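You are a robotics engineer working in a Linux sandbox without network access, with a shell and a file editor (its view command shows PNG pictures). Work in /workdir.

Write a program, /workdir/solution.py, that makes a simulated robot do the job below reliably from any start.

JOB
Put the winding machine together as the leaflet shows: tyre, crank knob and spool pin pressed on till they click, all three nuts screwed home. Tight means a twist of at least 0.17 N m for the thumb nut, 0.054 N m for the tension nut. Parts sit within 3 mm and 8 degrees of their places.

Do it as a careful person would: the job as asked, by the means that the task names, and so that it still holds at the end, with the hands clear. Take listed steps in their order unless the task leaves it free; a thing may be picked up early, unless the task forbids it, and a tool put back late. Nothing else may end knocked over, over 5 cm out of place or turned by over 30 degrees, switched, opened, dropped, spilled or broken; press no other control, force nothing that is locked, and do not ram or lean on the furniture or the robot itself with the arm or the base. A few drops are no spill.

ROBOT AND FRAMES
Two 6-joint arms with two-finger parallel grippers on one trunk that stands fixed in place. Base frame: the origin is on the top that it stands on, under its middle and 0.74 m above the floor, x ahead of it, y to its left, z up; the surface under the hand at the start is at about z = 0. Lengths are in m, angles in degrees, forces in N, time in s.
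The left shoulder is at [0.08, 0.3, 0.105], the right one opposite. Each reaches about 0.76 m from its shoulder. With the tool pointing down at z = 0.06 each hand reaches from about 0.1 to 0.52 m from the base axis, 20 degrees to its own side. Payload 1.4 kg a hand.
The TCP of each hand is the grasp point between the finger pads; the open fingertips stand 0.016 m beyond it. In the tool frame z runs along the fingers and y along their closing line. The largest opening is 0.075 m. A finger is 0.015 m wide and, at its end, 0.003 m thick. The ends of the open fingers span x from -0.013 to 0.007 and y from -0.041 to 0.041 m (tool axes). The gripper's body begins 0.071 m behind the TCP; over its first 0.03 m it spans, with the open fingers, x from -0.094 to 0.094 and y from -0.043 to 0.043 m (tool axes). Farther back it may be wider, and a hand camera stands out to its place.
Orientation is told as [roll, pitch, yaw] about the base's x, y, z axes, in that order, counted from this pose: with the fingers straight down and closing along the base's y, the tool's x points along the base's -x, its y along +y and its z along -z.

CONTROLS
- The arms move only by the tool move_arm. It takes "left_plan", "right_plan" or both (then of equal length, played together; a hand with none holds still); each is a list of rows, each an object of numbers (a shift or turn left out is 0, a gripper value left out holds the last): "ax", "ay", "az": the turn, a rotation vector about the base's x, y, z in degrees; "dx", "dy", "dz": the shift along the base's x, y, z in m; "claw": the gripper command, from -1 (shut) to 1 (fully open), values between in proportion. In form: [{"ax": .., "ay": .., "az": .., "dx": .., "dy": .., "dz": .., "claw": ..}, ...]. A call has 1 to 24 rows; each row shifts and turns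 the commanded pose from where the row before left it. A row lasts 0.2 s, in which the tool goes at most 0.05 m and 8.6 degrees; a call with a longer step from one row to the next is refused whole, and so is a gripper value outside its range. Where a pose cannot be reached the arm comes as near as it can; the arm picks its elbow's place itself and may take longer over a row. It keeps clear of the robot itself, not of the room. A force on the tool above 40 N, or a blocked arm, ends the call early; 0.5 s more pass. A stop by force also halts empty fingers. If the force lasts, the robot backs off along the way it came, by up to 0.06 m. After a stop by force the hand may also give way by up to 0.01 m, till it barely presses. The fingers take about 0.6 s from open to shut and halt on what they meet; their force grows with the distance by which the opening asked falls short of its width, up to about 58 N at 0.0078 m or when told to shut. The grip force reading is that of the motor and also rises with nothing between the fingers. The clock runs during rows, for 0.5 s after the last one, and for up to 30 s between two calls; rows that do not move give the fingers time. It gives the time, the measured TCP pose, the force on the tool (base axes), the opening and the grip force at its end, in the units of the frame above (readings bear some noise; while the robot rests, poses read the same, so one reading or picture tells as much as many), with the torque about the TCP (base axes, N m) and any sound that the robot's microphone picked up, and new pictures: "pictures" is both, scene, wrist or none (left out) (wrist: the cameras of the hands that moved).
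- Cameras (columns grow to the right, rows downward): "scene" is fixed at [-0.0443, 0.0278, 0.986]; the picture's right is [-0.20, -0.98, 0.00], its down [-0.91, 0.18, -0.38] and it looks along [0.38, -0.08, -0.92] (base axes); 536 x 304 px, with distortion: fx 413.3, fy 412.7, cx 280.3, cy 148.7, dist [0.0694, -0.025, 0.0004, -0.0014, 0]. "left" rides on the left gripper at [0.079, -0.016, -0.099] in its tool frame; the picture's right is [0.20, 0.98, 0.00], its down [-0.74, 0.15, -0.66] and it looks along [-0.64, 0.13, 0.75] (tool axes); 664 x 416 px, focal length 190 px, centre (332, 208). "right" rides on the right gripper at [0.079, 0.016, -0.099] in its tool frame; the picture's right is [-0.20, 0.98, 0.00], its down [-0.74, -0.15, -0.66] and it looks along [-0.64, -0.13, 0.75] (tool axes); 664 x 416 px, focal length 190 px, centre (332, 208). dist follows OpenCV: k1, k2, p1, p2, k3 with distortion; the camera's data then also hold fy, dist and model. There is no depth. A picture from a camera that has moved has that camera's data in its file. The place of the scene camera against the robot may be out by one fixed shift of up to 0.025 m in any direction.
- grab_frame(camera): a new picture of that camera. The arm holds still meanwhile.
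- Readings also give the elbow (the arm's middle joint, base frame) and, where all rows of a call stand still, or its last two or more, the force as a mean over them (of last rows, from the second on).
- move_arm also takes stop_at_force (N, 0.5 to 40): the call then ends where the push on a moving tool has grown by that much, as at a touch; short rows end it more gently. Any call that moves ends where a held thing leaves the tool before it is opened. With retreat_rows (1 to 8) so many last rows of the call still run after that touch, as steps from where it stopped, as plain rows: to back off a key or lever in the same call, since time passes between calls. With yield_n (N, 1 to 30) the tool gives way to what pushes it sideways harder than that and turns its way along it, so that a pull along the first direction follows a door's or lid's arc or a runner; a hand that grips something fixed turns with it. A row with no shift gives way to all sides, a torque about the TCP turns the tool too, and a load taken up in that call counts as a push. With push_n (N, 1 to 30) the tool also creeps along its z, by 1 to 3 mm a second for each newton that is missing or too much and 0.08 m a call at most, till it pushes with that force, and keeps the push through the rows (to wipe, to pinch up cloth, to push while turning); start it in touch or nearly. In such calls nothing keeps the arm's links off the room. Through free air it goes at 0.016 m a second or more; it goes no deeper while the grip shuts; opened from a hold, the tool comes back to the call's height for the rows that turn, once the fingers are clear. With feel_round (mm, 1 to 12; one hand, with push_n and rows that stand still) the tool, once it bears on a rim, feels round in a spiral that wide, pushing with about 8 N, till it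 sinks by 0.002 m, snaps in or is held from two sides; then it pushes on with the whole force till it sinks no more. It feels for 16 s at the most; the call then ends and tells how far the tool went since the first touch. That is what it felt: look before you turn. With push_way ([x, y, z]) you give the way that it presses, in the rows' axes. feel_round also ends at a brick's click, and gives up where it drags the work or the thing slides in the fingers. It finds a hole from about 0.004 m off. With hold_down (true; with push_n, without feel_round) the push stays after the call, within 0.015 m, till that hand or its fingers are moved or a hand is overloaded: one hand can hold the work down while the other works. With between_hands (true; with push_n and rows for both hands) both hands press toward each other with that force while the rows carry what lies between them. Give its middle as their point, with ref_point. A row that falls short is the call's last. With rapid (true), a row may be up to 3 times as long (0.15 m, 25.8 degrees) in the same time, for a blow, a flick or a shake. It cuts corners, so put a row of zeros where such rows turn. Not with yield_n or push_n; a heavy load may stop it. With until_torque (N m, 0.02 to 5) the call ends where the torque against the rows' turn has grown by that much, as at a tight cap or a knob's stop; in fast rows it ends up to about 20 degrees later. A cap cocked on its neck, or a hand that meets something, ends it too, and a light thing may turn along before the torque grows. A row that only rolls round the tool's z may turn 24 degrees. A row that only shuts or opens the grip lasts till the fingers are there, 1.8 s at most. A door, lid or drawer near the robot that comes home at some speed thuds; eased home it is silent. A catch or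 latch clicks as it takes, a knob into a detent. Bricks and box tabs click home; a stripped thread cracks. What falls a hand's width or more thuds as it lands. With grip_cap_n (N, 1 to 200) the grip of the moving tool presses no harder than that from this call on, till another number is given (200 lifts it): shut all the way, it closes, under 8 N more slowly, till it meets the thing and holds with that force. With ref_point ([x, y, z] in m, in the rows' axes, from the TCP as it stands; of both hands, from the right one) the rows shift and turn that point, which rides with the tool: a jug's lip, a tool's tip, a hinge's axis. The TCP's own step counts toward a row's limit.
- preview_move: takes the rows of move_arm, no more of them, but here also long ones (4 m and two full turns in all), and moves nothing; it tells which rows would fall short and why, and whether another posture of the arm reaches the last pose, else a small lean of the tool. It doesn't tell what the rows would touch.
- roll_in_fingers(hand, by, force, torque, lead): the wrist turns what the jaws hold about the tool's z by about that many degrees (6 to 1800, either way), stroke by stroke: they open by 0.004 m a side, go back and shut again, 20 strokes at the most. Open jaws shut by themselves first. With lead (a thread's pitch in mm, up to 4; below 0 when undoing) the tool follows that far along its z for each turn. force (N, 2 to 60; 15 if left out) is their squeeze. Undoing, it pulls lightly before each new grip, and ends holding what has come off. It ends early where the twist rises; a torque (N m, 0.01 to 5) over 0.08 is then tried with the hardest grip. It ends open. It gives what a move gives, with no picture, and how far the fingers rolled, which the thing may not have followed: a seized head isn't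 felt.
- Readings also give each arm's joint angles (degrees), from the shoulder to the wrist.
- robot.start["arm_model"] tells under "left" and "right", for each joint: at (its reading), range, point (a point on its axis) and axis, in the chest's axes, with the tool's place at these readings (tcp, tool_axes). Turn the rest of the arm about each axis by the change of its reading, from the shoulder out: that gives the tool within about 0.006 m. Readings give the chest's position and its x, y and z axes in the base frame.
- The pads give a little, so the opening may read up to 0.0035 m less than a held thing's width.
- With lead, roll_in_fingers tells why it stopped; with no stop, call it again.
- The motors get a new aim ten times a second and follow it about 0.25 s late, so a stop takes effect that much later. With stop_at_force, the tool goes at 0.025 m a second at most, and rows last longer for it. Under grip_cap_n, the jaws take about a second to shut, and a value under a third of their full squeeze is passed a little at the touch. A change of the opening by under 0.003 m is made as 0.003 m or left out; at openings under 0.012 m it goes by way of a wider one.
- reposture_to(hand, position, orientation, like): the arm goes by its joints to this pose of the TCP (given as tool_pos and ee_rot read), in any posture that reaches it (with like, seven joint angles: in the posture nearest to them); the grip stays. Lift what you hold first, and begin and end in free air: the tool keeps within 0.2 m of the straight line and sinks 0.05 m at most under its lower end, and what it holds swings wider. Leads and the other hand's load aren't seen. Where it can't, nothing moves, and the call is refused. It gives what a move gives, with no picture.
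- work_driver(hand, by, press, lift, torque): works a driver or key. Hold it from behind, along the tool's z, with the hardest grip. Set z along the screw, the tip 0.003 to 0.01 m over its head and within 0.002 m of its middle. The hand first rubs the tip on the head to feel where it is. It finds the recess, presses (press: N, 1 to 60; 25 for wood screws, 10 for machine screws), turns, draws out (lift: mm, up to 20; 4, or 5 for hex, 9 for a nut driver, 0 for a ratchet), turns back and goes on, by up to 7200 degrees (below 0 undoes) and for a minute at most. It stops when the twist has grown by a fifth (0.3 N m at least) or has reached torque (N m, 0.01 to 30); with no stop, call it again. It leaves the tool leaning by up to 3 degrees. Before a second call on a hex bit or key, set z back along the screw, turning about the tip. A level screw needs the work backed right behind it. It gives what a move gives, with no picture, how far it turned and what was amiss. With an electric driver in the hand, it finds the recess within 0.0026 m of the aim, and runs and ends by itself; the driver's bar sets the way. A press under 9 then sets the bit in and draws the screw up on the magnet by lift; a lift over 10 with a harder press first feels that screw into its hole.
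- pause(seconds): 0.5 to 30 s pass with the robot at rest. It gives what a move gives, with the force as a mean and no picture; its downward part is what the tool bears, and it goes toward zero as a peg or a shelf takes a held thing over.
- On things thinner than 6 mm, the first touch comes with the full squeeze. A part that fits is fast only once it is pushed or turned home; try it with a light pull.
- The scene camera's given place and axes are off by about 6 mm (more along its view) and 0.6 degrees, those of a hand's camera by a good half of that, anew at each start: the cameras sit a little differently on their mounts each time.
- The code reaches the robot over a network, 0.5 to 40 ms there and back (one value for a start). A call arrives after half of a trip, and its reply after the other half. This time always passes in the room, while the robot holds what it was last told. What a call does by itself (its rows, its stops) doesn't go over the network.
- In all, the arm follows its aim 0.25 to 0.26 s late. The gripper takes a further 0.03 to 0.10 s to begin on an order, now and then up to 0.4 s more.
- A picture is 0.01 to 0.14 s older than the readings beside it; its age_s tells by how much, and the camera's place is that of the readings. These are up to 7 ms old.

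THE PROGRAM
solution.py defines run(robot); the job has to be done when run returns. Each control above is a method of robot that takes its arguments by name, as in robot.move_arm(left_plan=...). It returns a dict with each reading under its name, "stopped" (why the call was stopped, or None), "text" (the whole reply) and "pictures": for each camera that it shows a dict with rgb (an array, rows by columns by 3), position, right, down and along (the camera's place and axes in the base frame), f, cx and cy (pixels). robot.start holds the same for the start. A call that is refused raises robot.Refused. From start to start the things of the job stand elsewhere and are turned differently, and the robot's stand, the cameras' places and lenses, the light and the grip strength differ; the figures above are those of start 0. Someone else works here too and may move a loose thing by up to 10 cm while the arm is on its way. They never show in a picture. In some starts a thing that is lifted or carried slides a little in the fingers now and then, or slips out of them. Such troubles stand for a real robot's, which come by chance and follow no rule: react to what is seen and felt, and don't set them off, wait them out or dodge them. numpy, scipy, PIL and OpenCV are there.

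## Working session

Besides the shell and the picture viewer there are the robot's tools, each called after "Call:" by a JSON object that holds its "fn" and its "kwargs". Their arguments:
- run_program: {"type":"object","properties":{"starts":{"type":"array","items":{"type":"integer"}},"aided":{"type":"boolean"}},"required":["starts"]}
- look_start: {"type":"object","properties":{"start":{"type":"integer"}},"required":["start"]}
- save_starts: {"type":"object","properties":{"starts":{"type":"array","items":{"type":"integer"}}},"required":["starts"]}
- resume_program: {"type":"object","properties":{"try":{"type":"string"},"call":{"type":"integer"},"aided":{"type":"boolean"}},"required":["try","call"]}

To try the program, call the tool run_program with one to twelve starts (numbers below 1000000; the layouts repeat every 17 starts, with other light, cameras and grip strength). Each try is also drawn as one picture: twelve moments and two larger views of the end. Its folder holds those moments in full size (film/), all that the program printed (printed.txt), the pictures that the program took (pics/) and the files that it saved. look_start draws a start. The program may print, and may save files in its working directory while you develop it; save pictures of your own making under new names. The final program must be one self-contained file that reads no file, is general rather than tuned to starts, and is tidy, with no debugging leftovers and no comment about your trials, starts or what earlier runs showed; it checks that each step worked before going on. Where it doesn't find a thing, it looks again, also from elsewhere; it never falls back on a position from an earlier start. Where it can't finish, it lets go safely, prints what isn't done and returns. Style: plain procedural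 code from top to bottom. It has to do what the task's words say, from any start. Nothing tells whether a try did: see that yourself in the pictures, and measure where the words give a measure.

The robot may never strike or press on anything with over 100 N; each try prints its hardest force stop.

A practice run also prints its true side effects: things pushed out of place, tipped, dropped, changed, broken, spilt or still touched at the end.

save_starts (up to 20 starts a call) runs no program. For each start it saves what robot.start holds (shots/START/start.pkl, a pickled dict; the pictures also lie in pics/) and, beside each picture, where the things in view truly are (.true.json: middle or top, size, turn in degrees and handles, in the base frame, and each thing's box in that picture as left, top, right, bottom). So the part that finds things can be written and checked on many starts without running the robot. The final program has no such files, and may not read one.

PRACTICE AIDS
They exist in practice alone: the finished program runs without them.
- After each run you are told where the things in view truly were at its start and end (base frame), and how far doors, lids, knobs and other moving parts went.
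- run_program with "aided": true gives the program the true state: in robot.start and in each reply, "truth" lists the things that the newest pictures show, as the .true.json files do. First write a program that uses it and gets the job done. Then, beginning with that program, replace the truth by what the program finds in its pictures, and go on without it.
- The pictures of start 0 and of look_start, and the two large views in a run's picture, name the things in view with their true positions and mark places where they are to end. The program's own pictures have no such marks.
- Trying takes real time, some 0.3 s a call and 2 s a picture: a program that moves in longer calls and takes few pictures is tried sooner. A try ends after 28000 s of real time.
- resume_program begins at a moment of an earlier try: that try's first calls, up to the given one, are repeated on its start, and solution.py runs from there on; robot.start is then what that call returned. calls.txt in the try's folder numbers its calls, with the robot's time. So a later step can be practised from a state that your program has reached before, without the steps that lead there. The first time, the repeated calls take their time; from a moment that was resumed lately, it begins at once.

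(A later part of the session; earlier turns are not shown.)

```bash
cd /workdir; cat src/pa*.py; cat src/p5*.py
```

```text
PARTS = {'left': ['spindle', 'tyre', 'disc', 'disc', 'tension nut', 'knob', 'spool pin', 'bobbin', 'spool'],
         'right': ['wheel', 'spacer', 'spacer', 'bar', 'thumb nut', 'thumb nut', 'crank']}
KNOB_POST = POSTS['wheel'][0] + CRANK_THROW, POSTS['wheel'][1]
BAR_MIDDLE = np.mean([POSTS['first'], POSTS['second']], 0)
# In the leaflet's order: the part, its place on the base, the heights (mm) of its seat and of the top of its post,
# and how near (mm) to its seat it has to get before it is let go, pressed or turned.
STEPS = [('spindle', POSTS['spindle'], 13.6, 29.2, 4), ('tyre', POSTS['spindle'], 15.6, 60, 14), ('wheel', POSTS['wheel'], 13.6, 29.2, 3),
         ('spacer', POSTS['first'], 13.6, 53, 5), ('spacer', POSTS['second'], 13.6, 53, 5), ('bar', BAR_MIDDLE, 33.6, 60, 3),
         ('thumb nut', POSTS['first'], 41.6, 53, 8.8), ('thumb nut', POSTS['second'], 41.6, 53, 8.8),
         ('disc', POSTS['tension'], 21.6, 44.6, 4), ('disc', POSTS['tension'], 27.6, 44.6, 4), ('tension nut', POSTS['tension'], 33.6, 44.6, 8.6),
         ('crank', POSTS['wheel'], 49.6, 60, 3), ('knob', KNOB_POST, 58.6, 68.6, 4), ('spool pin', POSTS['stub'], 13.6, 21.2, 3.5),
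         ('bobbin', POSTS['spindle'], 45.6, 60, 4), ('spool', POSTS['stub'], 25.6, 70.6, 6)]
# For pressing a part from above: the opening of the fingers, and the height (mm) over its foot at which they bear on it.
PRESS_SPOTS = {'tyre': (17.5, 10), 'spool pin': (11, 11.7)}
CLICKERS = ('tyre', 'knob', 'spool pin')
STROKE = 110
FOOT_SPREAD = 0.095


def reach_to_spare(T):
    """By how much (m) the arms outreach the worst of the seats, with the base at T."""
    spare = []
    for name, post, _, entry, _ in STEPS:
        place = carry(T, np.r_[post, 0] * MM)
        height = entry + 5 + GRIPS[name][1] - GRIPS[name][2] + TIP
        arm = cell['arms']['left' if name in PARTS['left'] else 'right']
        spare += [np.interp(height, (30, 80, 100, 120), (0.46, 0.43, 0.4, 0.37)) - radius_from(arm, place), np.linalg.norm(place) - 0.14]
    return min(spare)


def dragged(base, post, way):
    """The poses that the base goes through as one of its posts is dragged some way."""
    poses = [base]
    for _ in range(6):
        lever = cross(Z, poses[-1][:3, :3] @ np.r_[post, 0] * MM) / FOOT_SPREAD
        pull = way / 6 - lever * (lever @ way / 6) / (1 + lever @ lever)
        poses.append(nudged(poses[-1], np.r_[pull, 0, 0, lever @ pull / FOOT_SPREAD]))
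    return poses


def plan_drag(base):
    """The short, free drag that best brings all seats within reach, as (post, way); None if none helps."""
    points = outline_points(solids()[1:])[::2]
    drags = [(POSTS[name], way) for name in ('first', 'second', 'spindle', 'wheel') for way in grid(165, 120, 0, 15) if way[0] < 0.05]
    paths = [dragged(base, *drag) for drag in drags]
    gains = np.array([min(reach_to_spare(path[-1]), 0.025) - reach_to_spare(base) for path in paths])
    costs = [np.linalg.norm(twist_between(base, path[-1]) * [0.5, 1, 0, 0, 0, 0.06]) / 8 for path in paths]
    for k in np.argsort(costs - gains):
        gaps = [(abs(carry(inv(pose), points)[:, :2]) - np.array(DECK_OUTLINE[2]) * MM).max(1).min() for pose in paths[k]]
        ends = np.array([carry(paths[k][end], np.r_[drags[k][0], 0] * MM) for end in (0, -1)])
        in_reach = min(radius_from(arm, ends).max() for arm in cell['arms'].values()) < 0.44 and np.linalg.norm(ends[1]) > 0.17
        if gains[k] > 5 * MM and in_reach and min(gaps) >= min(gaps[0] - MM, 14 * MM):
            print('DRAG', drags[k][0], drags[k][1] * 1e3, twist_between(base, paths[k][-1]) * [1e3, 1e3, 1e3, 57, 57, 57], 'spare', reach_to_spare(base) * 1e3, reach_to_spare(paths[k][-1]) * 1e3, min(gaps) * 1e3)  #D
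            return drags[k]
    return None


def drag_base(post, way):
    """Takes the base by a post and drags that post some way."""
    base, spot = cell['places'][-1], np.r_[post, DECK + 4 + TIP] * MM
    path, start = dragged(base, post, way), carry(base, spot)
    arm = min(cell['arms'].values(), key=lambda arm: radius_from(arm, np.array([start, start + way])).max())
    yaw = bearing_from(arm, start)
    use(arm)
    go(arm, raised(pointing(start, yaw), 45), width=0.035)
    seen = base_in(look(arm))
    if seen is not None:
        glide(arm, [raised(pointing(carry(seen, spot), yaw), 4)], 0.015)
        arrive(arm, pointing(carry(seen, spot), yaw), 1.5 * MM)
        set_jaws(arm, 0, grip_cap_n=200)
        lag, goal = twist_between(arm['reading'], arm['aim']), tool_now(arm)[:3, 3] + way
        for _ in range(5):
            left = (goal - tool_now(arm)[:3, 3]) * [1, 1, 0]
            if np.linalg.norm(left) < 4 * MM or not 3 * MM < arm['width'] < 8 * MM:
                break
            count = int(np.linalg.norm(left) / (8 * MM)) + 1
            send(arm, [dict(dx=left[0] / count, dy=left[1] / count)] * count)
        # The soft arm trails its command by centimetres: take that back before letting go.
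        back = (lag - twist_between(arm['reading'], arm['aim']))[:3]
        send(arm, [dict(zip(ROW_KEYS, (back / 6).tolist()))] * 6)
        set_jaws(arm, 0.035)
        go_up(arm, 50)
        move_base(path[-1])
    found = find_base(arm)
    print('SLID', twist_between(path[-1], cell['places'][-1]) * [1e3, 1e3, 1e3, 57, 57, 57], reach_to_spare(cell['places'][-1]) * 1e3)  #D
    learn_arm(arm, CALIBRATION_STATIONS[1:3])
    return found


def settle_base():
    """Slides the base to where both arms reach their seats; False if it is lost from sight."""
    for _ in range(4):
        drag = plan_drag(cell['places'][-1]) if reach_to_spare(cell['places'][-1]) < 15 * MM else None
        if drag is None:
            break
        if not drag_base(*drag):
            return False
    return True


def press_on_top(arm, seat, name):
    """Presses a part down with the fingertips, harder till it clicks."""
    (opening, top), clicks = PRESS_SPOTS[name], cell['clicks']
    above = pointing(seat[:3, 3] + (top + 9 + TIP) * MM * Z, facing(arm))
    glide(arm, [above], 0.012)
    arrive(arm, above, 2 * MM)
    set_jaws(arm, opening * MM, grip_cap_n=10)
    arrive(arm, above)
    for force in (5, 22, 30):
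        if cell['clicks'] == clicks and tool_now(arm)[2, 3] > above[2, 3] - 13 * MM:
            push(arm, force, still(10))
            print('  PRESS', force, (tool_now(arm)[2, 3] - seat[2, 3]) / MM - TIP - top, cell['clicks'] - clicks)  #D
    ease_off(arm)
    go_up(arm, 8)
    set_jaws(arm, 0.035)


def screw_home(arm, seat, name):
    """Turns a nut down its thread in quick, light strokes and then in a slow, firm one; True once it takes its twist."""
    (width, height, bite, _), (twist, squeeze) = GRIPS[name], TWISTS[name]
    place, seated = seat[:3, 3] + (height - bite + TIP + 1) * MM * Z, False
    for _ in range(24):
        roll_to(arm, -STROKE, width=(width + 8) * MM)
        arrive(arm, pointing(place, facing(arm)), 2 * MM, 2)
        set_jaws(arm, 0, grip_cap_n=squeeze if seated else 12)
        if abs(arm['width'] - width * MM) > 2.5 * MM:
            break
        if not seated:
            seated = bool(roll_to(arm, STROKE, until_torque=0.07)['stopped'])
        elif roll_to(arm, 70 - STROKE, 3, until_torque=twist)['stopped']:
            over_tighten(arm, name)  #D
            set_jaws(arm, (width + 8) * MM)
            return True
        else:
            seated = False
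    set_jaws(arm, (width + 8) * MM)
    return False


def seat_again(arm, seat, thing):
    """Takes a loose part where it has stuck and wiggles it down."""
    opening = arm['width']
    glide(arm, [raised(tool_for(seat, thing['held'], facing(arm)), (thing['pose'] - seat)[2, 3] / MM + 2)], 0.012)
    set_jaws(arm, 0, grip_cap_n=GRIPS[thing['name']][3])
    push(arm, 8, WIGGLE)
    ease_off(arm)
    set_jaws(arm, opening)


def square_yaw(arm):
    """How the wheel's square stands on the base, in degrees."""
    wheel = next(other for other in placed() if other['name'] == 'wheel')
    square = shape(loft((35.6, box(-4.5, 4.5, -4.5, 4.5)), (44.5, box(-4.5, 4.5, -4.5, 4.5)), (46, box(-3.5, 3.5, -3.5, 3.5)), step=0.8))
    yaws, merits = np.arange(-45, 45, 3), 0
    use(arm)
    for shot in two_views(arm, wheel['pose'][:3, 3]):
        base = base_in(shot)
        axis = (cell['places'][-1] if base is None else base) @ wheel['seat']
        merits += np.array([search([(shot, square, np.eye(4), shot['hand'])], [axis @ frame(R=turn(Z, yaw))], grid(1.2, 1.2, 0.4, 0.4))[1] for yaw in yaws])
    print('SQUARE', yaws[merits.argmax()], merits.max(), merits.min(), check('wheel', True))  #D
    return yaws[merits.argmax()]


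def install(thing, post, height, top, low):
    """Fetches a thing and fits it to the base; True once it is fast and seen to sit there."""
    name = thing['name']
    for _ in range(4):
        yaw = square_yaw(thing['arm']) if name == 'crank' else 0
        thing['seat'] = frame(np.r_[post, height] * MM, turn(Z, yaw))
        arm = fetch(thing, cell['places'][-1] @ thing['seat'])
        if arm is None:
            return False
        clicks = cell['clicks']
        seat = lower_on(arm, top - height, low)
        if seat is None:
            if arm['load']:
                set_down(arm)
            continue
        if name == 'crank':
            ease_off(arm)
            glide(arm, [nudged(tool_now(arm), np.r_[0, 0, 0, 0, 0, -np.radians(yaw)], seat[:3, 3])])
            thing['seat'][:3, :3] = np.eye(3)
        if name in TWISTS:
            ease_off(arm)
            roll_to(arm, STROKE, until_torque=0.07)
        let_go(arm, 8)
        for attempt in range(3):
            if name in PRESS_SPOTS and cell['clicks'] == clicks:
                press_on_top(arm, seat, name)
            elif attempt and name not in TWISTS:
                seat_again(arm, seat, thing)
            fast = screw_home(arm, seat, name) if name in TWISTS else name not in CLICKERS or cell['clicks'] > clicks
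            go_up(arm, 22)
            above = height_seen(arm, thing)
            if above is None and not (fast and (name in TWISTS or name in CLICKERS)):
                break
            if fast and (above or 0) < 2.2:
                thing['fitted'] = True
                return True
        else:
            return False
        thing['fell'] = True
    return False


def new_thing(name, arm, pose):
    return dict(name=name, arm=arm, pose=pose, fitted=False, fell=False, empty=[], shunned=[])


def take_stock(arm):
    """Finds the tray and the parts on an arm's side."""
    use(arm)
    shots, names = survey(arm), list(PARTS[arm['hand']])
    tray = find_tray(shots, arm['side'])
    cell['trays'] += [tray] if tray else []
    middle = np.r_[0.28, tray[1][1, 3] if tray else 0.25 * arm['side'], 0]
    print('TRAY', None if tray is None else (tray[1][:3, 3] * 1e3, yaw_of(tray[1]), tray[0]['edges'][:, :2].max(0) * 1e3))  #D
    for option in identify(shots, tiles_round(shots, middle, (240, 180)), names):
        cell['things'].append(new_thing(option['name'], arm, option['pose']))
        names.remove(option['name'])
        print('STOCK', option['name'], round(option['merit'], 2), (option['place'] * 1e3).round(), round(tilt_of(option['pose'])))  #D
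    cell['things'] += [new_thing(name, arm, None) for name in names]


def get_ready():
    """Learns the arms, and finds the base and the parts; False if the base isn't found."""
    arms = list(cell['arms'].values())
    for arm in arms:
        measure_mount(arm, shot_from(arm, cell['robot'].start['pictures'][arm['hand']]))
    for arm in arms:
        found = find_base(arm)
        travel(arm, parking(arm))
        if found:
            break
    else:
        return False
    for arm in arms:
        use(arm)
        learn_arm(arm, CALIBRATION_STATIONS)
    for arm in arms[::-1]:
        take_stock(arm)
    return True


def assemble(steps):
    """Fits the parts in order, taking each step off the list once it is done."""
    while steps:
        name, *seat = steps[0]
        loose = [thing for thing in cell['things'] if thing['name'] == name and not thing['fitted']]
        print('=====', name, clock())  #D
        if not install(min(loose, key=lambda thing: thing['pose'] is None), *seat):
            return
        steps.pop(0)


def hands_clear():
    """Sets down what is still held, and parks both arms with open hands."""
    for arm in sorted(cell['arms'].values(), key=lambda arm: -radius_from(arm, tool_now(arm)[:3, 3])):
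        if holding(arm):
            set_down(arm)
        ease_off(arm)
        set_jaws(arm, min(arm['width'] + 10 * MM, 0.075))
        travel(arm, parking(arm), 0.125)


def run(robot):
    cv2.setNumThreads(1)
    cell.update(robot=robot, places=[], trays=[], stands=[], things=[], arms={hand: new_arm(robot.start, hand) for hand in PARTS})
    take_readings(robot.start)
    steps = list(STEPS)
    try:
        if get_ready() and settle_base():
            assemble(steps)
    except robot.Refused as refusal:
        print('A move was refused:', refusal)
    hands_clear()
    print('Not done: ' + ', '.join(step[0] for step in steps) if steps else 'The winding machine is together.')
ROW_KEYS = ('dx', 'dy', 'dz', 'ax', 'ay', 'az')
# Balls round the left hand's camera, body and finger rails that the middle of the upper arm stays out of (tool frame, mm).
HAND_BALLS = np.array([(76, -21, -114, 71), (-44, 0, -120, 70), (-5, 42, -47, 73), (-5, -42, -47, 73)])


def pointing(place, yaw, lean=0):
    """A tool pose with the fingers down and the camera looking toward the yaw; a lean swings the tips that way."""
    return frame(place, turn(Z, yaw) @ turn(Y, -lean) @ DOWN)


def bearing_from(arm, place):
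    x, y = (place - arm['points'][0])[:2]
    return np.degrees(np.arctan2(y, x))


def posture(arm, T):
    """Joint angles for a pose, and by how many degrees the tool's bearing falls short (180 if its place does)."""
    q, miss = solve(arm, T, np.radians([arm['axes'][0, 2] * bearing_from(arm, T[:3, 3]), 20, 100, 60, 90, 0]))
    return q, np.degrees(np.linalg.norm(miss[3:])) if np.linalg.norm(miss[:3]) < 4 * MM else 180


def claw(width):
    return float(np.clip(width / 0.0375 - 1, -1, 1))


def send(arm, rows, **options):
    """Plays rows, and keeps track of the pose that they command."""
    for k in range(0, len(rows), 24):
        reply = take_readings(cell['robot'].move_arm(**{arm['hand'] + '_plan': rows[k:k + 24]}, **options))
        short = re.search(r'as far as the arm can: row (\d+)', reply['text'])
        for row in rows[k:k + (int(short[1]) if short else 24)]:
            step = [row.get(key, 0) for key in ROW_KEYS]
            arm['aim'] = nudged(arm['aim'], np.r_[step[:3], np.radians(step[3:])])
        if reply['stopped'] or 'now the measured one' in reply['text']:
            arm['aim'] = arm['reading']
        if reply['stopped'] or short:
            break
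    return reply


def row_between(A, B):
    step = twist_between(A, B)
    return dict(zip(ROW_KEYS, np.r_[step[:3], np.degrees(step[3:])].tolist()))


def rows_needed(arm, start, end):
    """The step between two postures, in rows."""
    step = twist_between(chain(arm, start)[0], chain(arm, end)[0])
    return max(np.linalg.norm(step[:3]) / 0.049, np.linalg.norm(step[3:]) / np.radians(8.5))


def sweep(arm, start, end, pace):
    """Postures from one to another, a row apart: round the arm's foot, the height changing evenly."""
    foot = true_chain(arm, start)[1][0]
    ends = [true_chain(arm, q)[0] for q in (start, end)]
    polar = np.array([[np.hypot(*(T[:2, 3] - foot[:2])), np.arctan2(*(T[1::-1, 3] - foot[1::-1])), T[2, 3]] for T in ends])
    way = np.linalg.norm((polar[1] - polar[0]) * [1, polar[:, 0].max(), 1])
    count = int(np.ceil(max(way / pace, np.linalg.norm(twist_between(*ends)[3:]) / np.radians(7.5), 0.01)))
    for _ in range(4):
        path = [start]
        for share in np.arange(1, count) / count:
            q = start + share * (end - start)
            radius, angle, height = polar[0] + share * (polar[1] - polar[0])
            place = foot[0] + radius * np.cos(angle), foot[1] + radius * np.sin(angle), height
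            path.append(solve(arm, frame(place, true_chain(arm, q)[0][:3, :3]), q)[0])
        steps = list(zip(path, path[1:] + [end]))
        longest = max(rows_needed(arm, *step) for step in steps)
        if longest < 1:
            break
        count = int(count * min(longest, 1.3)) + 1
    return [q for a, b in steps for q in np.linspace(a, b, 2 if rows_needed(arm, a, b) < 1 else int(abs(b - a).sum() / 0.06) + 2)[1:]]


def rows_through(arm, goals, pace=0.045):
    """The rows that take the tool through poses, each reached as nearly as the arm can."""
    path = [joints_now(arm)]
    for T in goals:
        path += path[-1:] * (len(path) > 1) + sweep(arm, path[-1], posture(arm, T)[0], pace)
    poses = [chain(arm, q)[0] for q in path]
    return [row_between(*pair) for pair in zip(poses, poses[1:])]


def glide(arm, goals, pace=0.045, width=None, **options):
    rows = rows_through(arm, goals, pace)
    if width is not None:
        rows[0]['claw'] = claw(width)
    return send(arm, rows, **options)


def elbow_room(arm, q):
    """How far (mm) the hand and its camera stay from the arm's own foot and upper arm."""
    tool, joints, _ = chain(arm, q)
    centres, gaps = carry(tool, HAND_BALLS[:, :3] * [1, arm['side'], 1] * MM), []
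    for start, end, girth in ((joints[0] * [1, 1, 0], joints[0], 24), (joints[1], joints[2], 0)):
        along = np.clip((centres - start) @ (end - start) / np.sum((end - start) ** 2), 0, 1)
        gaps.append(np.linalg.norm(centres - start - np.outer(along, end - start), axis=1) / MM - HAND_BALLS[:, 3] - girth)
    return np.min(gaps)


def reachable(arm, T, rise=0):
    """Whether the arm gets to a pose and some way (mm) above it, and keeps clear of the robot there."""
    bearing = bearing_from(arm, T[:3, 3])
    (q, short), (above, more) = posture(arm, T), posture(arm, raised(T, rise))
    if short > 1.5 or more > 7:
        return False
    easy = posture(arm, pointing(polar(arm, np.clip(arm['side'] * bearing, -60, 60), 0.3, 0.1), bearing))[0]
    poses = [chain(arm, angles)[0] for angles in (joints_now(arm), easy, above, q)]
    reply = cell['robot'].preview_move(**{arm['hand'] + '_plan': [row_between(*pair) for pair in zip(poses, poses[1:])]})
    return not re.search('[23]', str(reply.get(arm['hand'] + ' hand would fall short', '')).split('(')[0])


def raised(T, mm):
    return shift_of(Z * mm * MM) @ T


def polar(arm, bearing, radius, height):
    """A place round the arm's foot; bearings count away from the other arm."""
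    return np.r_[(arm['points'][0] + radius * turn(Z, bearing * arm['side'])[:, 0])[:2], height]


def radius_from(arm, place):
    return np.linalg.norm((place - arm['points'][0])[..., :2], axis=-1)


def shift_of(way):
    return frame(np.array(way, float))


def aloft(arm, T, height):
    """A pose lifted to a height, and moved away from the arm's foot as far as it needs there."""
    T = raised(T, (height - T[2, 3]) / MM)
    for _ in range(8):
        if radius_from(arm, T[:3, 3]) > 0.175 or elbow_room(arm, posture(arm, T)[0]) > 28:
            break
        T = shift_of(12 * MM * turn(Z, bearing_from(arm, T[:3, 3]))[:, 0]) @ T
    return T


def travel(arm, T, height=0.11, **options):
    """Goes to a pose by way of a safe height."""
    goals = [aloft(arm, pose, height) for pose in (tool_now(arm), T) if pose[2, 3] < height - 3 * MM]
    return glide(arm, goals + [T], **options)


def arrive(arm, T, within=1.0 * MM, tries=4):
    """Corrects the last move until the tool is there."""
    for _ in range(tries):
        miss = twist_between(tool_now(arm), T)
        if np.linalg.norm(miss * [1, 1, 0.6, 0.04, 0.04, 0.02]) < within:
            break
        if glide(arm, [T])['stopped']:
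            break
    return np.linalg.norm(twist_between(tool_now(arm), T)[:3]) < 3 * within


def set_jaws(arm, width, **options):
    return send(arm, [dict(claw=claw(width))], **options)


def push(arm, force, rows, way=-Z, **options):
    """Creeps straight on, downward unless told otherwise, until the tool bears on something with a force."""
    here = joints_now(arm)
    ahead = solve(arm, shift_of(20 * MM * way) @ tool_now(arm), here)[0]
    way = unit(chain(arm, ahead)[0][:3, 3] - chain(arm, here)[0][:3, 3])
    return send(arm, rows, push_n=force, push_way=way.tolist(), **options)


def ease_off(arm):
    """Takes the push out of the arm, without lifting the tool."""
    height = tool_now(arm)[2, 3]
    for _ in range(4):
        if arm['force'][2] < 2.5 or tool_now(arm)[2, 3] > height + 5 * MM:
            break
        glide(arm, [raised(tool_now(arm), 0.8 * arm['force'][2])], 0.01)


def go_up(arm, mm):
    above = raised(tool_now(arm), mm)
    glide(arm, [above], 0.012)
    if tool_now(arm)[2, 3] < above[2, 3] - 5 * MM and posture(arm, above)[1] < 10:
        glide(arm, [above], 0.012)


def wrist_roll(arm):
    """How far (degrees) the last joint has rolled the tool about its own z, which is clockwise from behind."""
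    return np.degrees(arm['q'][5]) * np.sign(arm['axes'][5] @ arm['tool'][:3, 2])


def roll_to(arm, angle, pace=23.5, width=None, **options):
    """Rolls the wrist alone to an angle, after setting the jaws."""
    before, by = arm['reading'][:3, 2], angle - wrist_roll(arm)
    if before @ arm['aim'][:3, 2] < np.cos(np.radians(4)):
        arm['aim'] = arm['reading']
    count = int(abs(by) / pace) + 1
    rows = [dict(zip(ROW_KEYS[3:], (arm['aim'][:3, 2] * by / count).tolist()))] * count
    reply = send(arm, ([] if width is None else [dict(claw=claw(width))]) + rows, **options)
    # A roll about a wrong axis tips the tool, which tells where the commanded axis really lies.
    if width is not None and abs(by) > 90:
        arm['aim'] = nudged(arm['aim'], np.r_[0, 0, 0, cross(before, arm['reading'][:3, 2]) / 2])
    print('  roll tip', np.degrees(cross(before, arm['reading'][:3, 2])), 'lag', np.degrees(cross(arm['reading'][:3, 2], arm['aim'][:3, 2])), 'roll %.0f' % wrist_roll(arm))  #D
    return reply


def still(count):
    return [{} for _ in range(int(np.clip(count, 1, 24)))]
```

```bash
cd /workdir; cat src/p4*.py src/p6*.py; cat tmp/patch.py; cat tmp/sum.sh; cat solution.py
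```

```text
JOINTS = [0, 1, 3, 4, 5, 6]
DOWN = np.diag([-1.0, 1, -1])
BACKLASH = np.radians(0.08)
ARM_ERRORS = np.r_[[6 * MM] * 3, np.radians([1] * 3), np.radians([2.5] * 6), [3 * MM] * 3, np.radians([0.3] * 3)]
JOINT_NOISE = np.radians(0.1)
cell = dict(clicks=0)


def tool_reading(reply, hand):
    return frame(reply[hand + '_tool_pos'], Rotation.from_euler('xyz', reply[hand + '_ee_rot'], degrees=True).as_matrix() @ DOWN)


def camera_reading(picture):
    return frame(picture['position'], Rotation.from_matrix(np.c_[picture['right'], picture['down'], picture['along']]).as_matrix())


def new_arm(start, hand):
    model, chest = start['arm_model'][hand], np.array(start['chest position'])
    at = np.radians(model['at'])[JOINTS]
    return dict(hand=hand, side=1 if hand == 'left' else -1, at=at, q=at, slack=np.zeros(6), errors=np.zeros(18),
                limits=np.radians(model['range'])[JOINTS] + np.radians([1, -1]),
                points=np.array(model['point'])[JOINTS] + chest, axes=unit(np.array(model['axis'])[JOINTS]),
                tool=frame(model['tcp'] + chest, Rotation.from_matrix(np.transpose(model['tool_axes'])).as_matrix()),
                mount=inv(tool_reading(start, hand)) @ camera_reading(start['pictures'][hand]),
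                aim=tool_reading(start, hand), load=None, width=start[hand + '_width'],
                covariance=np.diag(ARM_ERRORS ** 2), sightings=[], mount_terms=(np.zeros((6, 6)), np.zeros(6)))


def chain(arm, q, root=np.eye(4)):
    """The tool's pose at these joint angles, with a point on each joint's axis and its direction."""
    T, points, axes = root, [], []
    for point, axis, angle in zip(arm['points'], arm['axes'], q - arm['at']):
        points.append(T[:3, :3] @ point + T[:3, 3])
        axes.append(T[:3, :3] @ axis)
        R = cv2.Rodrigues(angle * axis)[0]
        T = T @ frame(point - R @ point, R)
    return T @ arm['tool'], np.array(points), np.array(axes)


def true_chain(arm, q):
    """The same with the arm's errors as far as they have been learnt."""
    return chain(arm, q + arm['errors'][6:12], nudged(np.eye(4), arm['errors'][:6], arm['points'][0]))


def joints_now(arm):
    return arm['q'] - BACKLASH * arm['slack']


def tool_now(arm):
    return true_chain(arm, joints_now(arm))[0]


def camera_on_tool(arm):
    return nudged(arm['mount'], arm['errors'][12:])


def solve(arm, T, q, model=true_chain):
    """Joint angles within their limits that put the tool at T, its place before its bearing; and what is left over."""
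    weight = np.array([1, 1, 1, 0.03, 0.03, 0.03])
    low, high = arm['limits'].T
    for _ in range(30):
        pose, points, axes = model(arm, q)
        miss, rates = twist_between(pose, T), screws(points, axes, pose[:3, 3]) * weight[:, None]
        free = np.ones(6, bool)
        for _ in range(2):
            step = np.linalg.solve((rates * free).T @ (rates * free) + 1e-7 * np.eye(6), (rates * free).T @ (miss * weight))
            free &= ~((q <= low) & (step < 0) | (q >= high) & (step > 0))
        if abs(step).max() < 1e-4:
            break
        q = np.clip(q + step * min(1, 0.5 / abs(step).max()), low, high)
    return q, miss


def take_readings(reply):
    cell['time'] = reply['time']
    cell['clicks'] += bool(re.search('heard:.*(snap|click)', reply['text']))
    for hand, arm in cell['arms'].items():
        rough = np.radians(reply[hand + '_joint angles'])[JOINTS]
        pose, points, axes = chain(arm, rough)
        weight = np.array([1, 1, 1, 0.06, 0.06, 0.06])
        rates = screws(points, axes, pose[:3, 3]) * weight[:, None]
        q = rough + np.linalg.solve(rates.T @ rates + 0.06 ** 2 * np.eye(6), rates.T @ (twist_between(pose, tool_reading(reply, hand)) * weight))
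        arm['slack'] = np.clip(arm['slack'] + (q - arm['q']) / 0.004, -1, 1)
        arm.update(q=q, reading=tool_reading(reply, hand), width=reply[hand + '_width'], force=np.array(reply[hand + '_force']))
    return reply


def camera_rates(arm, q, about):
    """The camera's pose, and its twists about a point per unit of each of the arm's errors."""
    tool, points, axes = true_chain(arm, q)
    camera = tool @ camera_on_tool(arm)
    root, eye, turned = np.tile(arm['points'][0], (3, 1)), np.tile(camera[:3, 3], (3, 1)), tool[:3, :3]
    return camera, np.c_[np.eye(6)[:, :3], screws(root, np.eye(3), about), screws(points, axes, about),
                         np.r_[turned, 0 * turned], screws(eye, turned.T, about)]


def calibrate():
    """Fits both arms' errors, and the places where the base has stood, to all sightings of the base."""
    arms, places = list(cell['arms'].values()), cell['places']
    size = 36 + 3 * len(places)
    for _ in range(2):
        H = np.diag(np.r_[ARM_ERRORS ** -2, ARM_ERRORS ** -2, np.full(size - 36, 100.0)])
        b = -np.diag(H) * np.r_[arms[0]['errors'], arms[1]['errors'], np.zeros(size - 36)]
        for k, arm in enumerate(arms):
            mount = slice(18 * k + 12, 18 * k + 18)
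            info, seen = arm['mount_terms']
            H[mount, mount] += info
            b[mount] += info @ (seen - arm['errors'][12:])
            for q, index, camera_on_base, info in arm['sightings']:
                base = places[index]
                camera, rates = camera_rates(arm, q, base[:3, 3])
                miss = twist_between(camera, base @ camera_on_base, base[:3, 3])
                axes = np.kron(np.eye(2), base[:3, :3])
                info = axes @ info @ axes.T
                info = np.linalg.solve(np.eye(6) + info @ rates[:, 6:12] @ rates[:, 6:12].T * JOINT_NOISE ** 2, info)
                info = info / (1 + miss @ info @ miss / 40)
                row = np.zeros((6, size))
                row[:, 18 * k:18 * k + 18], row[:, 36 + 3 * index:39 + 3 * index] = rates, -np.eye(6)[:, [0, 1, 5]]
                H, b = H + row.T @ info @ row, b + row.T @ info @ miss
        covariance = np.linalg.inv(H)
        step = covariance @ b
        for k, arm in enumerate(arms):
            own = np.r_[18 * k:18 * k + 18, size - 3:size]
            arm.update(errors=arm['errors'] + step[18 * k:18 * k + 18], covariance=covariance[np.ix_(own, own)])
        for index, (x, y, yaw) in enumerate(step[36:].reshape(-1, 3)):
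            places[index] = nudged(places[index], np.array([x, y, 0, 0, 0, yaw]))


def finger_frames(tool, width):
    return [(FINGERS[side], tool @ frame((0, side * width / 2, 0))) for side in (1, -1)]


def shot_from(arm, picture):
    shot = develop(picture)
    q = joints_now(arm)
    tool = true_chain(arm, q)[0]
    return dict(shot, arm=arm, q=q, tool=tool, pose=tool @ camera_on_tool(arm), hand=finger_frames(tool, arm['width']) + [(PALM, tool)])


def look(arm):
    return shot_from(arm, cell['robot'].grab_frame(camera=arm['hand'])['pictures'][arm['hand']])


def measure_mount(arm, shot):
    """Learns how the camera sits on the hand from the outline of the open fingers."""
    shot = dict(shot, pose=arm['mount'])
    steps = np.arange(-10, 11) * MM
    shifts = np.stack(np.meshgrid(steps, steps, steps), -1).reshape(-1, 3)
    fingers = finger_frames(np.eye(4), arm['width'])
    upper = [(shape(loft((-200, box(-70, 20, -70, 70)), (-42, box(-70, 20, -70, 70)), step=200)), np.eye(4))]
    merit = np.zeros(len(shifts))
    for body, T in fingers:
        points, _, normal, outline = visible_edges(shot, body, T, upper)
        uv = pixels(shot, points[outline] + shifts[:, None])
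        across = sample(shot['gx'], uv).sum(2) * normal[outline, 0] + sample(shot['gy'], uv).sum(2) * normal[outline, 1]
        merit += np.sqrt(abs(across)).sum(1)
    eye = frame(arm['mount'][:3, 3])
    views = [(shot, body, inv(eye) @ T, upper) for body, T in fingers]
    pose, info, found = settle(views, eye, spread_of(3, 0.3), (2, 1.5, 1, 1, 1), frame(shifts[merit.argmax()]) @ eye)
    seen = -twist_between(eye, pose)
    arm['mount_terms'] = (np.linalg.solve(np.eye(6) + info @ spread_of(0.2, 0.2), info), seen)
    arm['errors'][12:] = seen
    return found


def base_spread(shot):
    """How far off the base may appear in a shot, as a covariance."""
    arm = shot['arm']
    rates = camera_rates(arm, shot['q'], cell['places'][-1][:3, 3])[1]
    both = np.c_[rates, -np.eye(6)[:, [0, 1, 5]]]
    return both @ arm['covariance'] @ both.T + rates[:, 6:12] @ rates[:, 6:12].T * JOINT_NOISE ** 2


def sight_base(shot, screens=(), guess=None):
    """Finds the base near where it should be in a shot, and learns from it. Gives its pose in that shot, or None."""
    base, spread = cell['places'][-1], base_spread(shot)
    screens = shot['hand'] + list(screens)
    doubt = np.sqrt(np.trace(spread[:3, :3]) + 0.01 * np.trace(spread[3:, 3:]))
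    guesses = [base if guess is None else guess]
    if doubt > 2 * MM:
        guesses.append(settle([(green_only(shot), DECK_TOP, np.eye(4), screens)], base, 4 * spread, (20, 14, 10, 6, 3, 2), guesses[0])[0])
    fits = [settle([(shot, BASE, np.eye(4), screens)], base, 4 * spread, guess=guess) for guess in guesses]
    pose, info, found = max(fits, key=lambda fit: fit[2])
    shot['found'] = found  #D
    if found < 0.35:
        return None
    axes = np.kron(np.eye(2), pose[:3, :3])
    shot['arm']['sightings'].append((shot['q'], len(cell['places']) - 1, inv(pose) @ shot['pose'], axes.T @ info @ axes / 4))
    return pose
GROUND_STEP = 4 * MM
GROUND = np.dstack(np.meshgrid(np.arange(0, 0.62, GROUND_STEP), np.arange(-0.62, 0.62, GROUND_STEP), 0))
PINS = shape(*[post(name, 2.9, top) for name, top in (('first', 53), ('second', 53), ('spindle', 29.2), ('wheel', 29.2), ('tension', 44.6))])
CALIBRATION_STATIONS = [(-45, 0.24, 0.17, 0), (-60, 0.3, 0.13, 25), (-75, 0.24, 0.13, 0), (-45, 0.34, 0.11, 0), (-20, 0.33, 0.13, 0),
                        (-10, 0.26, 0.22, 20), (15, 0.24, 0.15, 0), (-30, 0.2, 0.12, -15), (-40, 0.38, 0.2, 25), (-30, 0.3, 0.11, -15)]


def yaw_of(T):
    return np.degrees(np.arctan2(T[1, 0], T[0, 0]))


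def wrapped(degrees, period=360):
    return (degrees + period / 2) % period - period / 2


def unscreened(shot, points):
    """Which points lie in a shot and are not behind the hand."""
    eye = shot['pose'][:3, 3]
    free = in_picture(shot, pixels(shot, points))
    for body, T in shot['hand']:
        free[free] = ~hidden(body, carry(inv(T), points[free]), carry(inv(T), eye), -2 * MM)
    return free


def ground_map(shot, image, height):
    """An image of a shot laid out on the ground, and where the shot shows that ground."""
    points = GROUND + height * MM * Z
    return sample(image, pixels(shot, points)), unscreened(shot, points.reshape(-1, 3)).reshape(points.shape[:2])


def spot_rectangle(evidence, halves):
    """Where on the ground the evidence fills a rectangle and stops at its sides, and how well."""
    around = np.dstack(np.meshgrid(*[np.arange(-48, 49) * GROUND_STEP / MM] * 2))
    best = -1, None
    for yaw in range(-90, 90, 3):
        outside = (abs(around @ turn(Z, yaw)[:2, :2]) - halves).max(2)
        kernel = (outside < 20) * np.where(outside < 0, 1, -1) / np.sum(outside < 0)
        merit = cv2.filter2D(np.float32(evidence), -1, kernel, borderType=cv2.BORDER_CONSTANT)
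        if merit.max() > best[0]:
            best = merit.max(), frame(GROUND.reshape(-1, 3)[merit.argmax()], turn(Z, yaw))
    return best[1], best[0]


def spot_base(shot):
    """Where a shot shows a green plate of the base's size, either way round; None if nowhere."""
    green, seen = ground_map(shot, greenness(shot['image']), DECK)
    pose, merit = spot_rectangle(seen * np.where(green > 0.07, 1, -0.3), DECK_OUTLINE[2])
    return pose if merit > 0.3 else None


def fitted_bodies():
    return [(BODIES[thing['name']], thing['pose']) for thing in cell['things'] if thing['fitted']]


def move_base(T):
    """Notes that the base, with all that is on it, now stands at T."""
    T = frame(T[:3, 3] * [1, 1, 0], turn(Z, yaw_of(T)))
    for thing in cell['things']:
        if thing['fitted']:
            thing['pose'] = T @ inv(cell['places'][-1]) @ thing['pose']
    cell['places'].append(T)


def right_way_round(shot, rough):
    """The base's pose in a shot, told from its half turn by the posts or else by how it stood before; None if nothing tells."""
    spread = spread_of(15, (4, 4, 6))
    pose = settle([(green_only(shot), DECK_TOP, np.eye(4), shot['hand'])], rough, spread, (10, 6, 4, 3, 2))[0]
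    fits = [settle([(shot, BASE, np.eye(4), shot['hand'])], pose @ frame(R=turn(Z, yaw)), spread)[0] for yaw in (0, 180)]
    merits = [search([(shot, PINS, np.eye(4), shot['hand'])], [fit], grid(2, 2, 0, 1))[1] for fit in fits]
    if max(merits) > min(merits) + 0.1 and not fitted_bodies():
        return fits[np.argmax(merits)]
    return max(fits, key=lambda fit: fit[:3, 0] @ cell['places'][-1][:3, 0]) if cell['places'] else None


def station_pose(arm, station, target):
    """The tool at a station (bearing, radius, height, lean), turned so that a target shows beside the fingers."""
    place = polar(arm, *station[:3])
    ahead = bearing_from(arm, place)
    toward = np.degrees(np.arctan2(*(target - place + 0.03 * turn(Z, ahead)[:, 0])[1::-1]))
    aside = np.clip(250 * (np.linalg.norm((target - place)[:2]) - 0.06), 0, 40) * (1 if station[0] % 2 else -1)
    return pointing(place, ahead + np.clip(wrapped(toward + aside - ahead), -100, 100), station[3])


def find_base(arm):
    """Looks for the base from one station after another, and notes where it stands."""
    for station in CALIBRATION_STATIONS:
        travel(arm, station_pose(arm, station, np.array([0.3, 0, 0])))
        shot = look(arm)
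        rough = spot_base(shot)
        pose = None if rough is None else right_way_round(shot, rough)
        if pose is not None:
            move_base(pose)
            calibrate()
            if sight_base(shot, fitted_bodies(), pose) is not None:
                calibrate()
                return True
    return False


def learn_arm(arm, stations):
    """Pictures the base from many postures, to learn how the arm differs from its readings."""
    for station in stations:
        travel(arm, station_pose(arm, station, cell['places'][-1][:3, 3]))
        shot = look(arm)
        rough = None if arm['sightings'] else spot_base(shot)
        pose = sight_base(shot, guess=None if rough is None else right_way_round(shot, rough))
        print('learn', shot['found'], None if pose is None else twist_between(cell['places'][-1], pose) * [1e3, 1e3, 1e3, 57, 57, 57])  #D
        calibrate()
    return len(arm['sightings']) > 4
def sub(path,*pairs):
    s=open('/workdir/src/'+path).read()
    for a,b in pairs:
        if isinstance(a,tuple): i=s.index(a[0]); j=s.index(a[1],i+1) if a[1] else len(s); s=s[:i]+b+s[j:]
        else:
            assert s.count(a)==1,(path,a,s.count(a)); s=s.replace(a,b)
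    open('/workdir/src/'+path,'w').write(s)
#!/bin/bash
# usage: sum.sh run from to
grep -v "^  #\|^  shot\|roll tip\|base found\|^learn\|^  miss" runs/$1/log.txt | awk -v a="$2" -v b="$3" '$0~a{f=1} b!=""&&$0~b{f=0} f' | sed -e "s/array(//g; s/np.float64//g; s/'//g; s/previews: //; s/opening: /op/; s/hover: /hv/; s/direct: /d/; s/  */ /g" | sed -E 's/([0-9]\.[0-9]{2})[0-9]+/\1/g' | cut -c1-${4:-190}
import sys; sys.path.insert(0,'/workdir/dev')
from harness import *
import core; attach(core,1080)
from core import *
K=[2,3,4,5,11,12]
PLAN={7:K,4:K,8:K,13:K,12:K,5:[3,4,5,6,7,0,1],16:[3,4,5,6,7,0,1],1:[0,1,14,2,11],3:[0,1,3,4,5,6],6:[0,1,2,11,12],9:[0,1,14,13,15],14:[0,1,2,11,12]}
EXP={7:[(0,15),(0,30),(17,22),(17,30)],4:[(17,14),(17,22),(17,30)],8:[(10,22),(10,30),(17,22),(17,30)],13:[(21,14),(21,22),(21,30)],12:[(14,22),(14,30),(20,30)],6:[(17,22),(17,30)],14:[(10,22),(17,22),(25,30)]}
done=set()
def over(arm,name):
    if name in done: return
    done.add(name); log('OVERTIGHTEN',name,'roll',wrist_roll(arm))
    set_jaws(arm,0,grip_cap_n=200)
    for i in range(6):
        if wrist_roll(arm)>100: break
        roll_to(arm,wrist_roll(arm)+9,3)
orig_press=core.press_held
def state(arm,tag):
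    look(arm); log('  STATE',tag,'crank',check('crank',True),'knob',check('knob',True),'h',round(height_over(arm,H['seat']),1) if arm['load'] else '','tooltilt',round(180-tilt_of(tool_now(arm)),1))
def press(arm,seat):
    knob=arm['load']
    if knob['name']!='knob': return orig_press(arm,seat)
    H['seat']=seat; save(core,'press'); pickle.dump(seat,open('seat.pkl','wb')); log('  PRESSCALL',H['calls'])
    state(arm,'5N')
    if height_over(arm,seat)>6: return
    out=seat[:3,:3]@(knob['seat'][:3,3]-np.r_[POSTS['wheel'],58.6]*MM); throw=np.linalg.norm(out); out/=throw
    pivot=seat[:3,3]-(throw-8.85*MM)*out-9*MM*Z
    level=raised(tool_now(arm),-height_over(arm,seat)); clicks=cell['clicks']
    log('  out in tool',level[:3,:3].T@out)
    for tilt,force in EXP[H['s']]:
        if cell['clicks']>clicks or not holding(arm): break
        goal=nudged(level,np.r_[0,0,0,np.radians(tilt)*cross(Z,out)],pivot); axis=turn(cross(Z,out),tilt)@Z
        if tilt!=H.get('tilt',0):
            ease_off(arm); glide(arm,[goal],0.005); arrive(arm,goal,1.5*MM,2); H['tilt']=tilt; state(arm,'tilted %d'%tilt)
        push(arm,force,still(12),-axis)
        log('  PRESS',tilt,force,'clicks',cell['clicks']-clicks,'miss',twist_between(goal,tool_now(arm))*[1e3,1e3,1e3,57,57,57]); state(arm,'pressed')
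    ease_off(arm); glide(arm,[raised(level,0)],0.005); arrive(arm,level,1.5*MM,2); H['tilt']=0; state(arm,'back')
    H['pressed']=True
def run(robot):
    s=H['s']=which(robot.start); robot=Proxy(robot)
    if s in(5,3): core.over_tighten=over
    core.press_held=press; core.seat_again=lambda *a: log('no seat_again') if a[2]['name']=='knob' else seat_again(*a)
    try:
        if s in(1,):
            cell.update(robot=robot, places=[], trays=[], stands=[], things=[], arms={hand: new_arm(robot.start, hand) for hand in PARTS})
            take_readings(robot.start); get_ready()
        else: prestock(core,robot,s)
        log('READY',core.clock()); settle_base(); log('SETTLED',core.clock())
        for k in PLAN[s]:
            steps=[STEPS[k]]; assemble(steps)
            if steps: log('FAILED',steps); hands_clear()
            if H['time']>500: break
        hands_clear(); look(cell['arms']['left']); log('END',core.clock())
    except Exception: log(traceback.format_exc())
    save(core)
```

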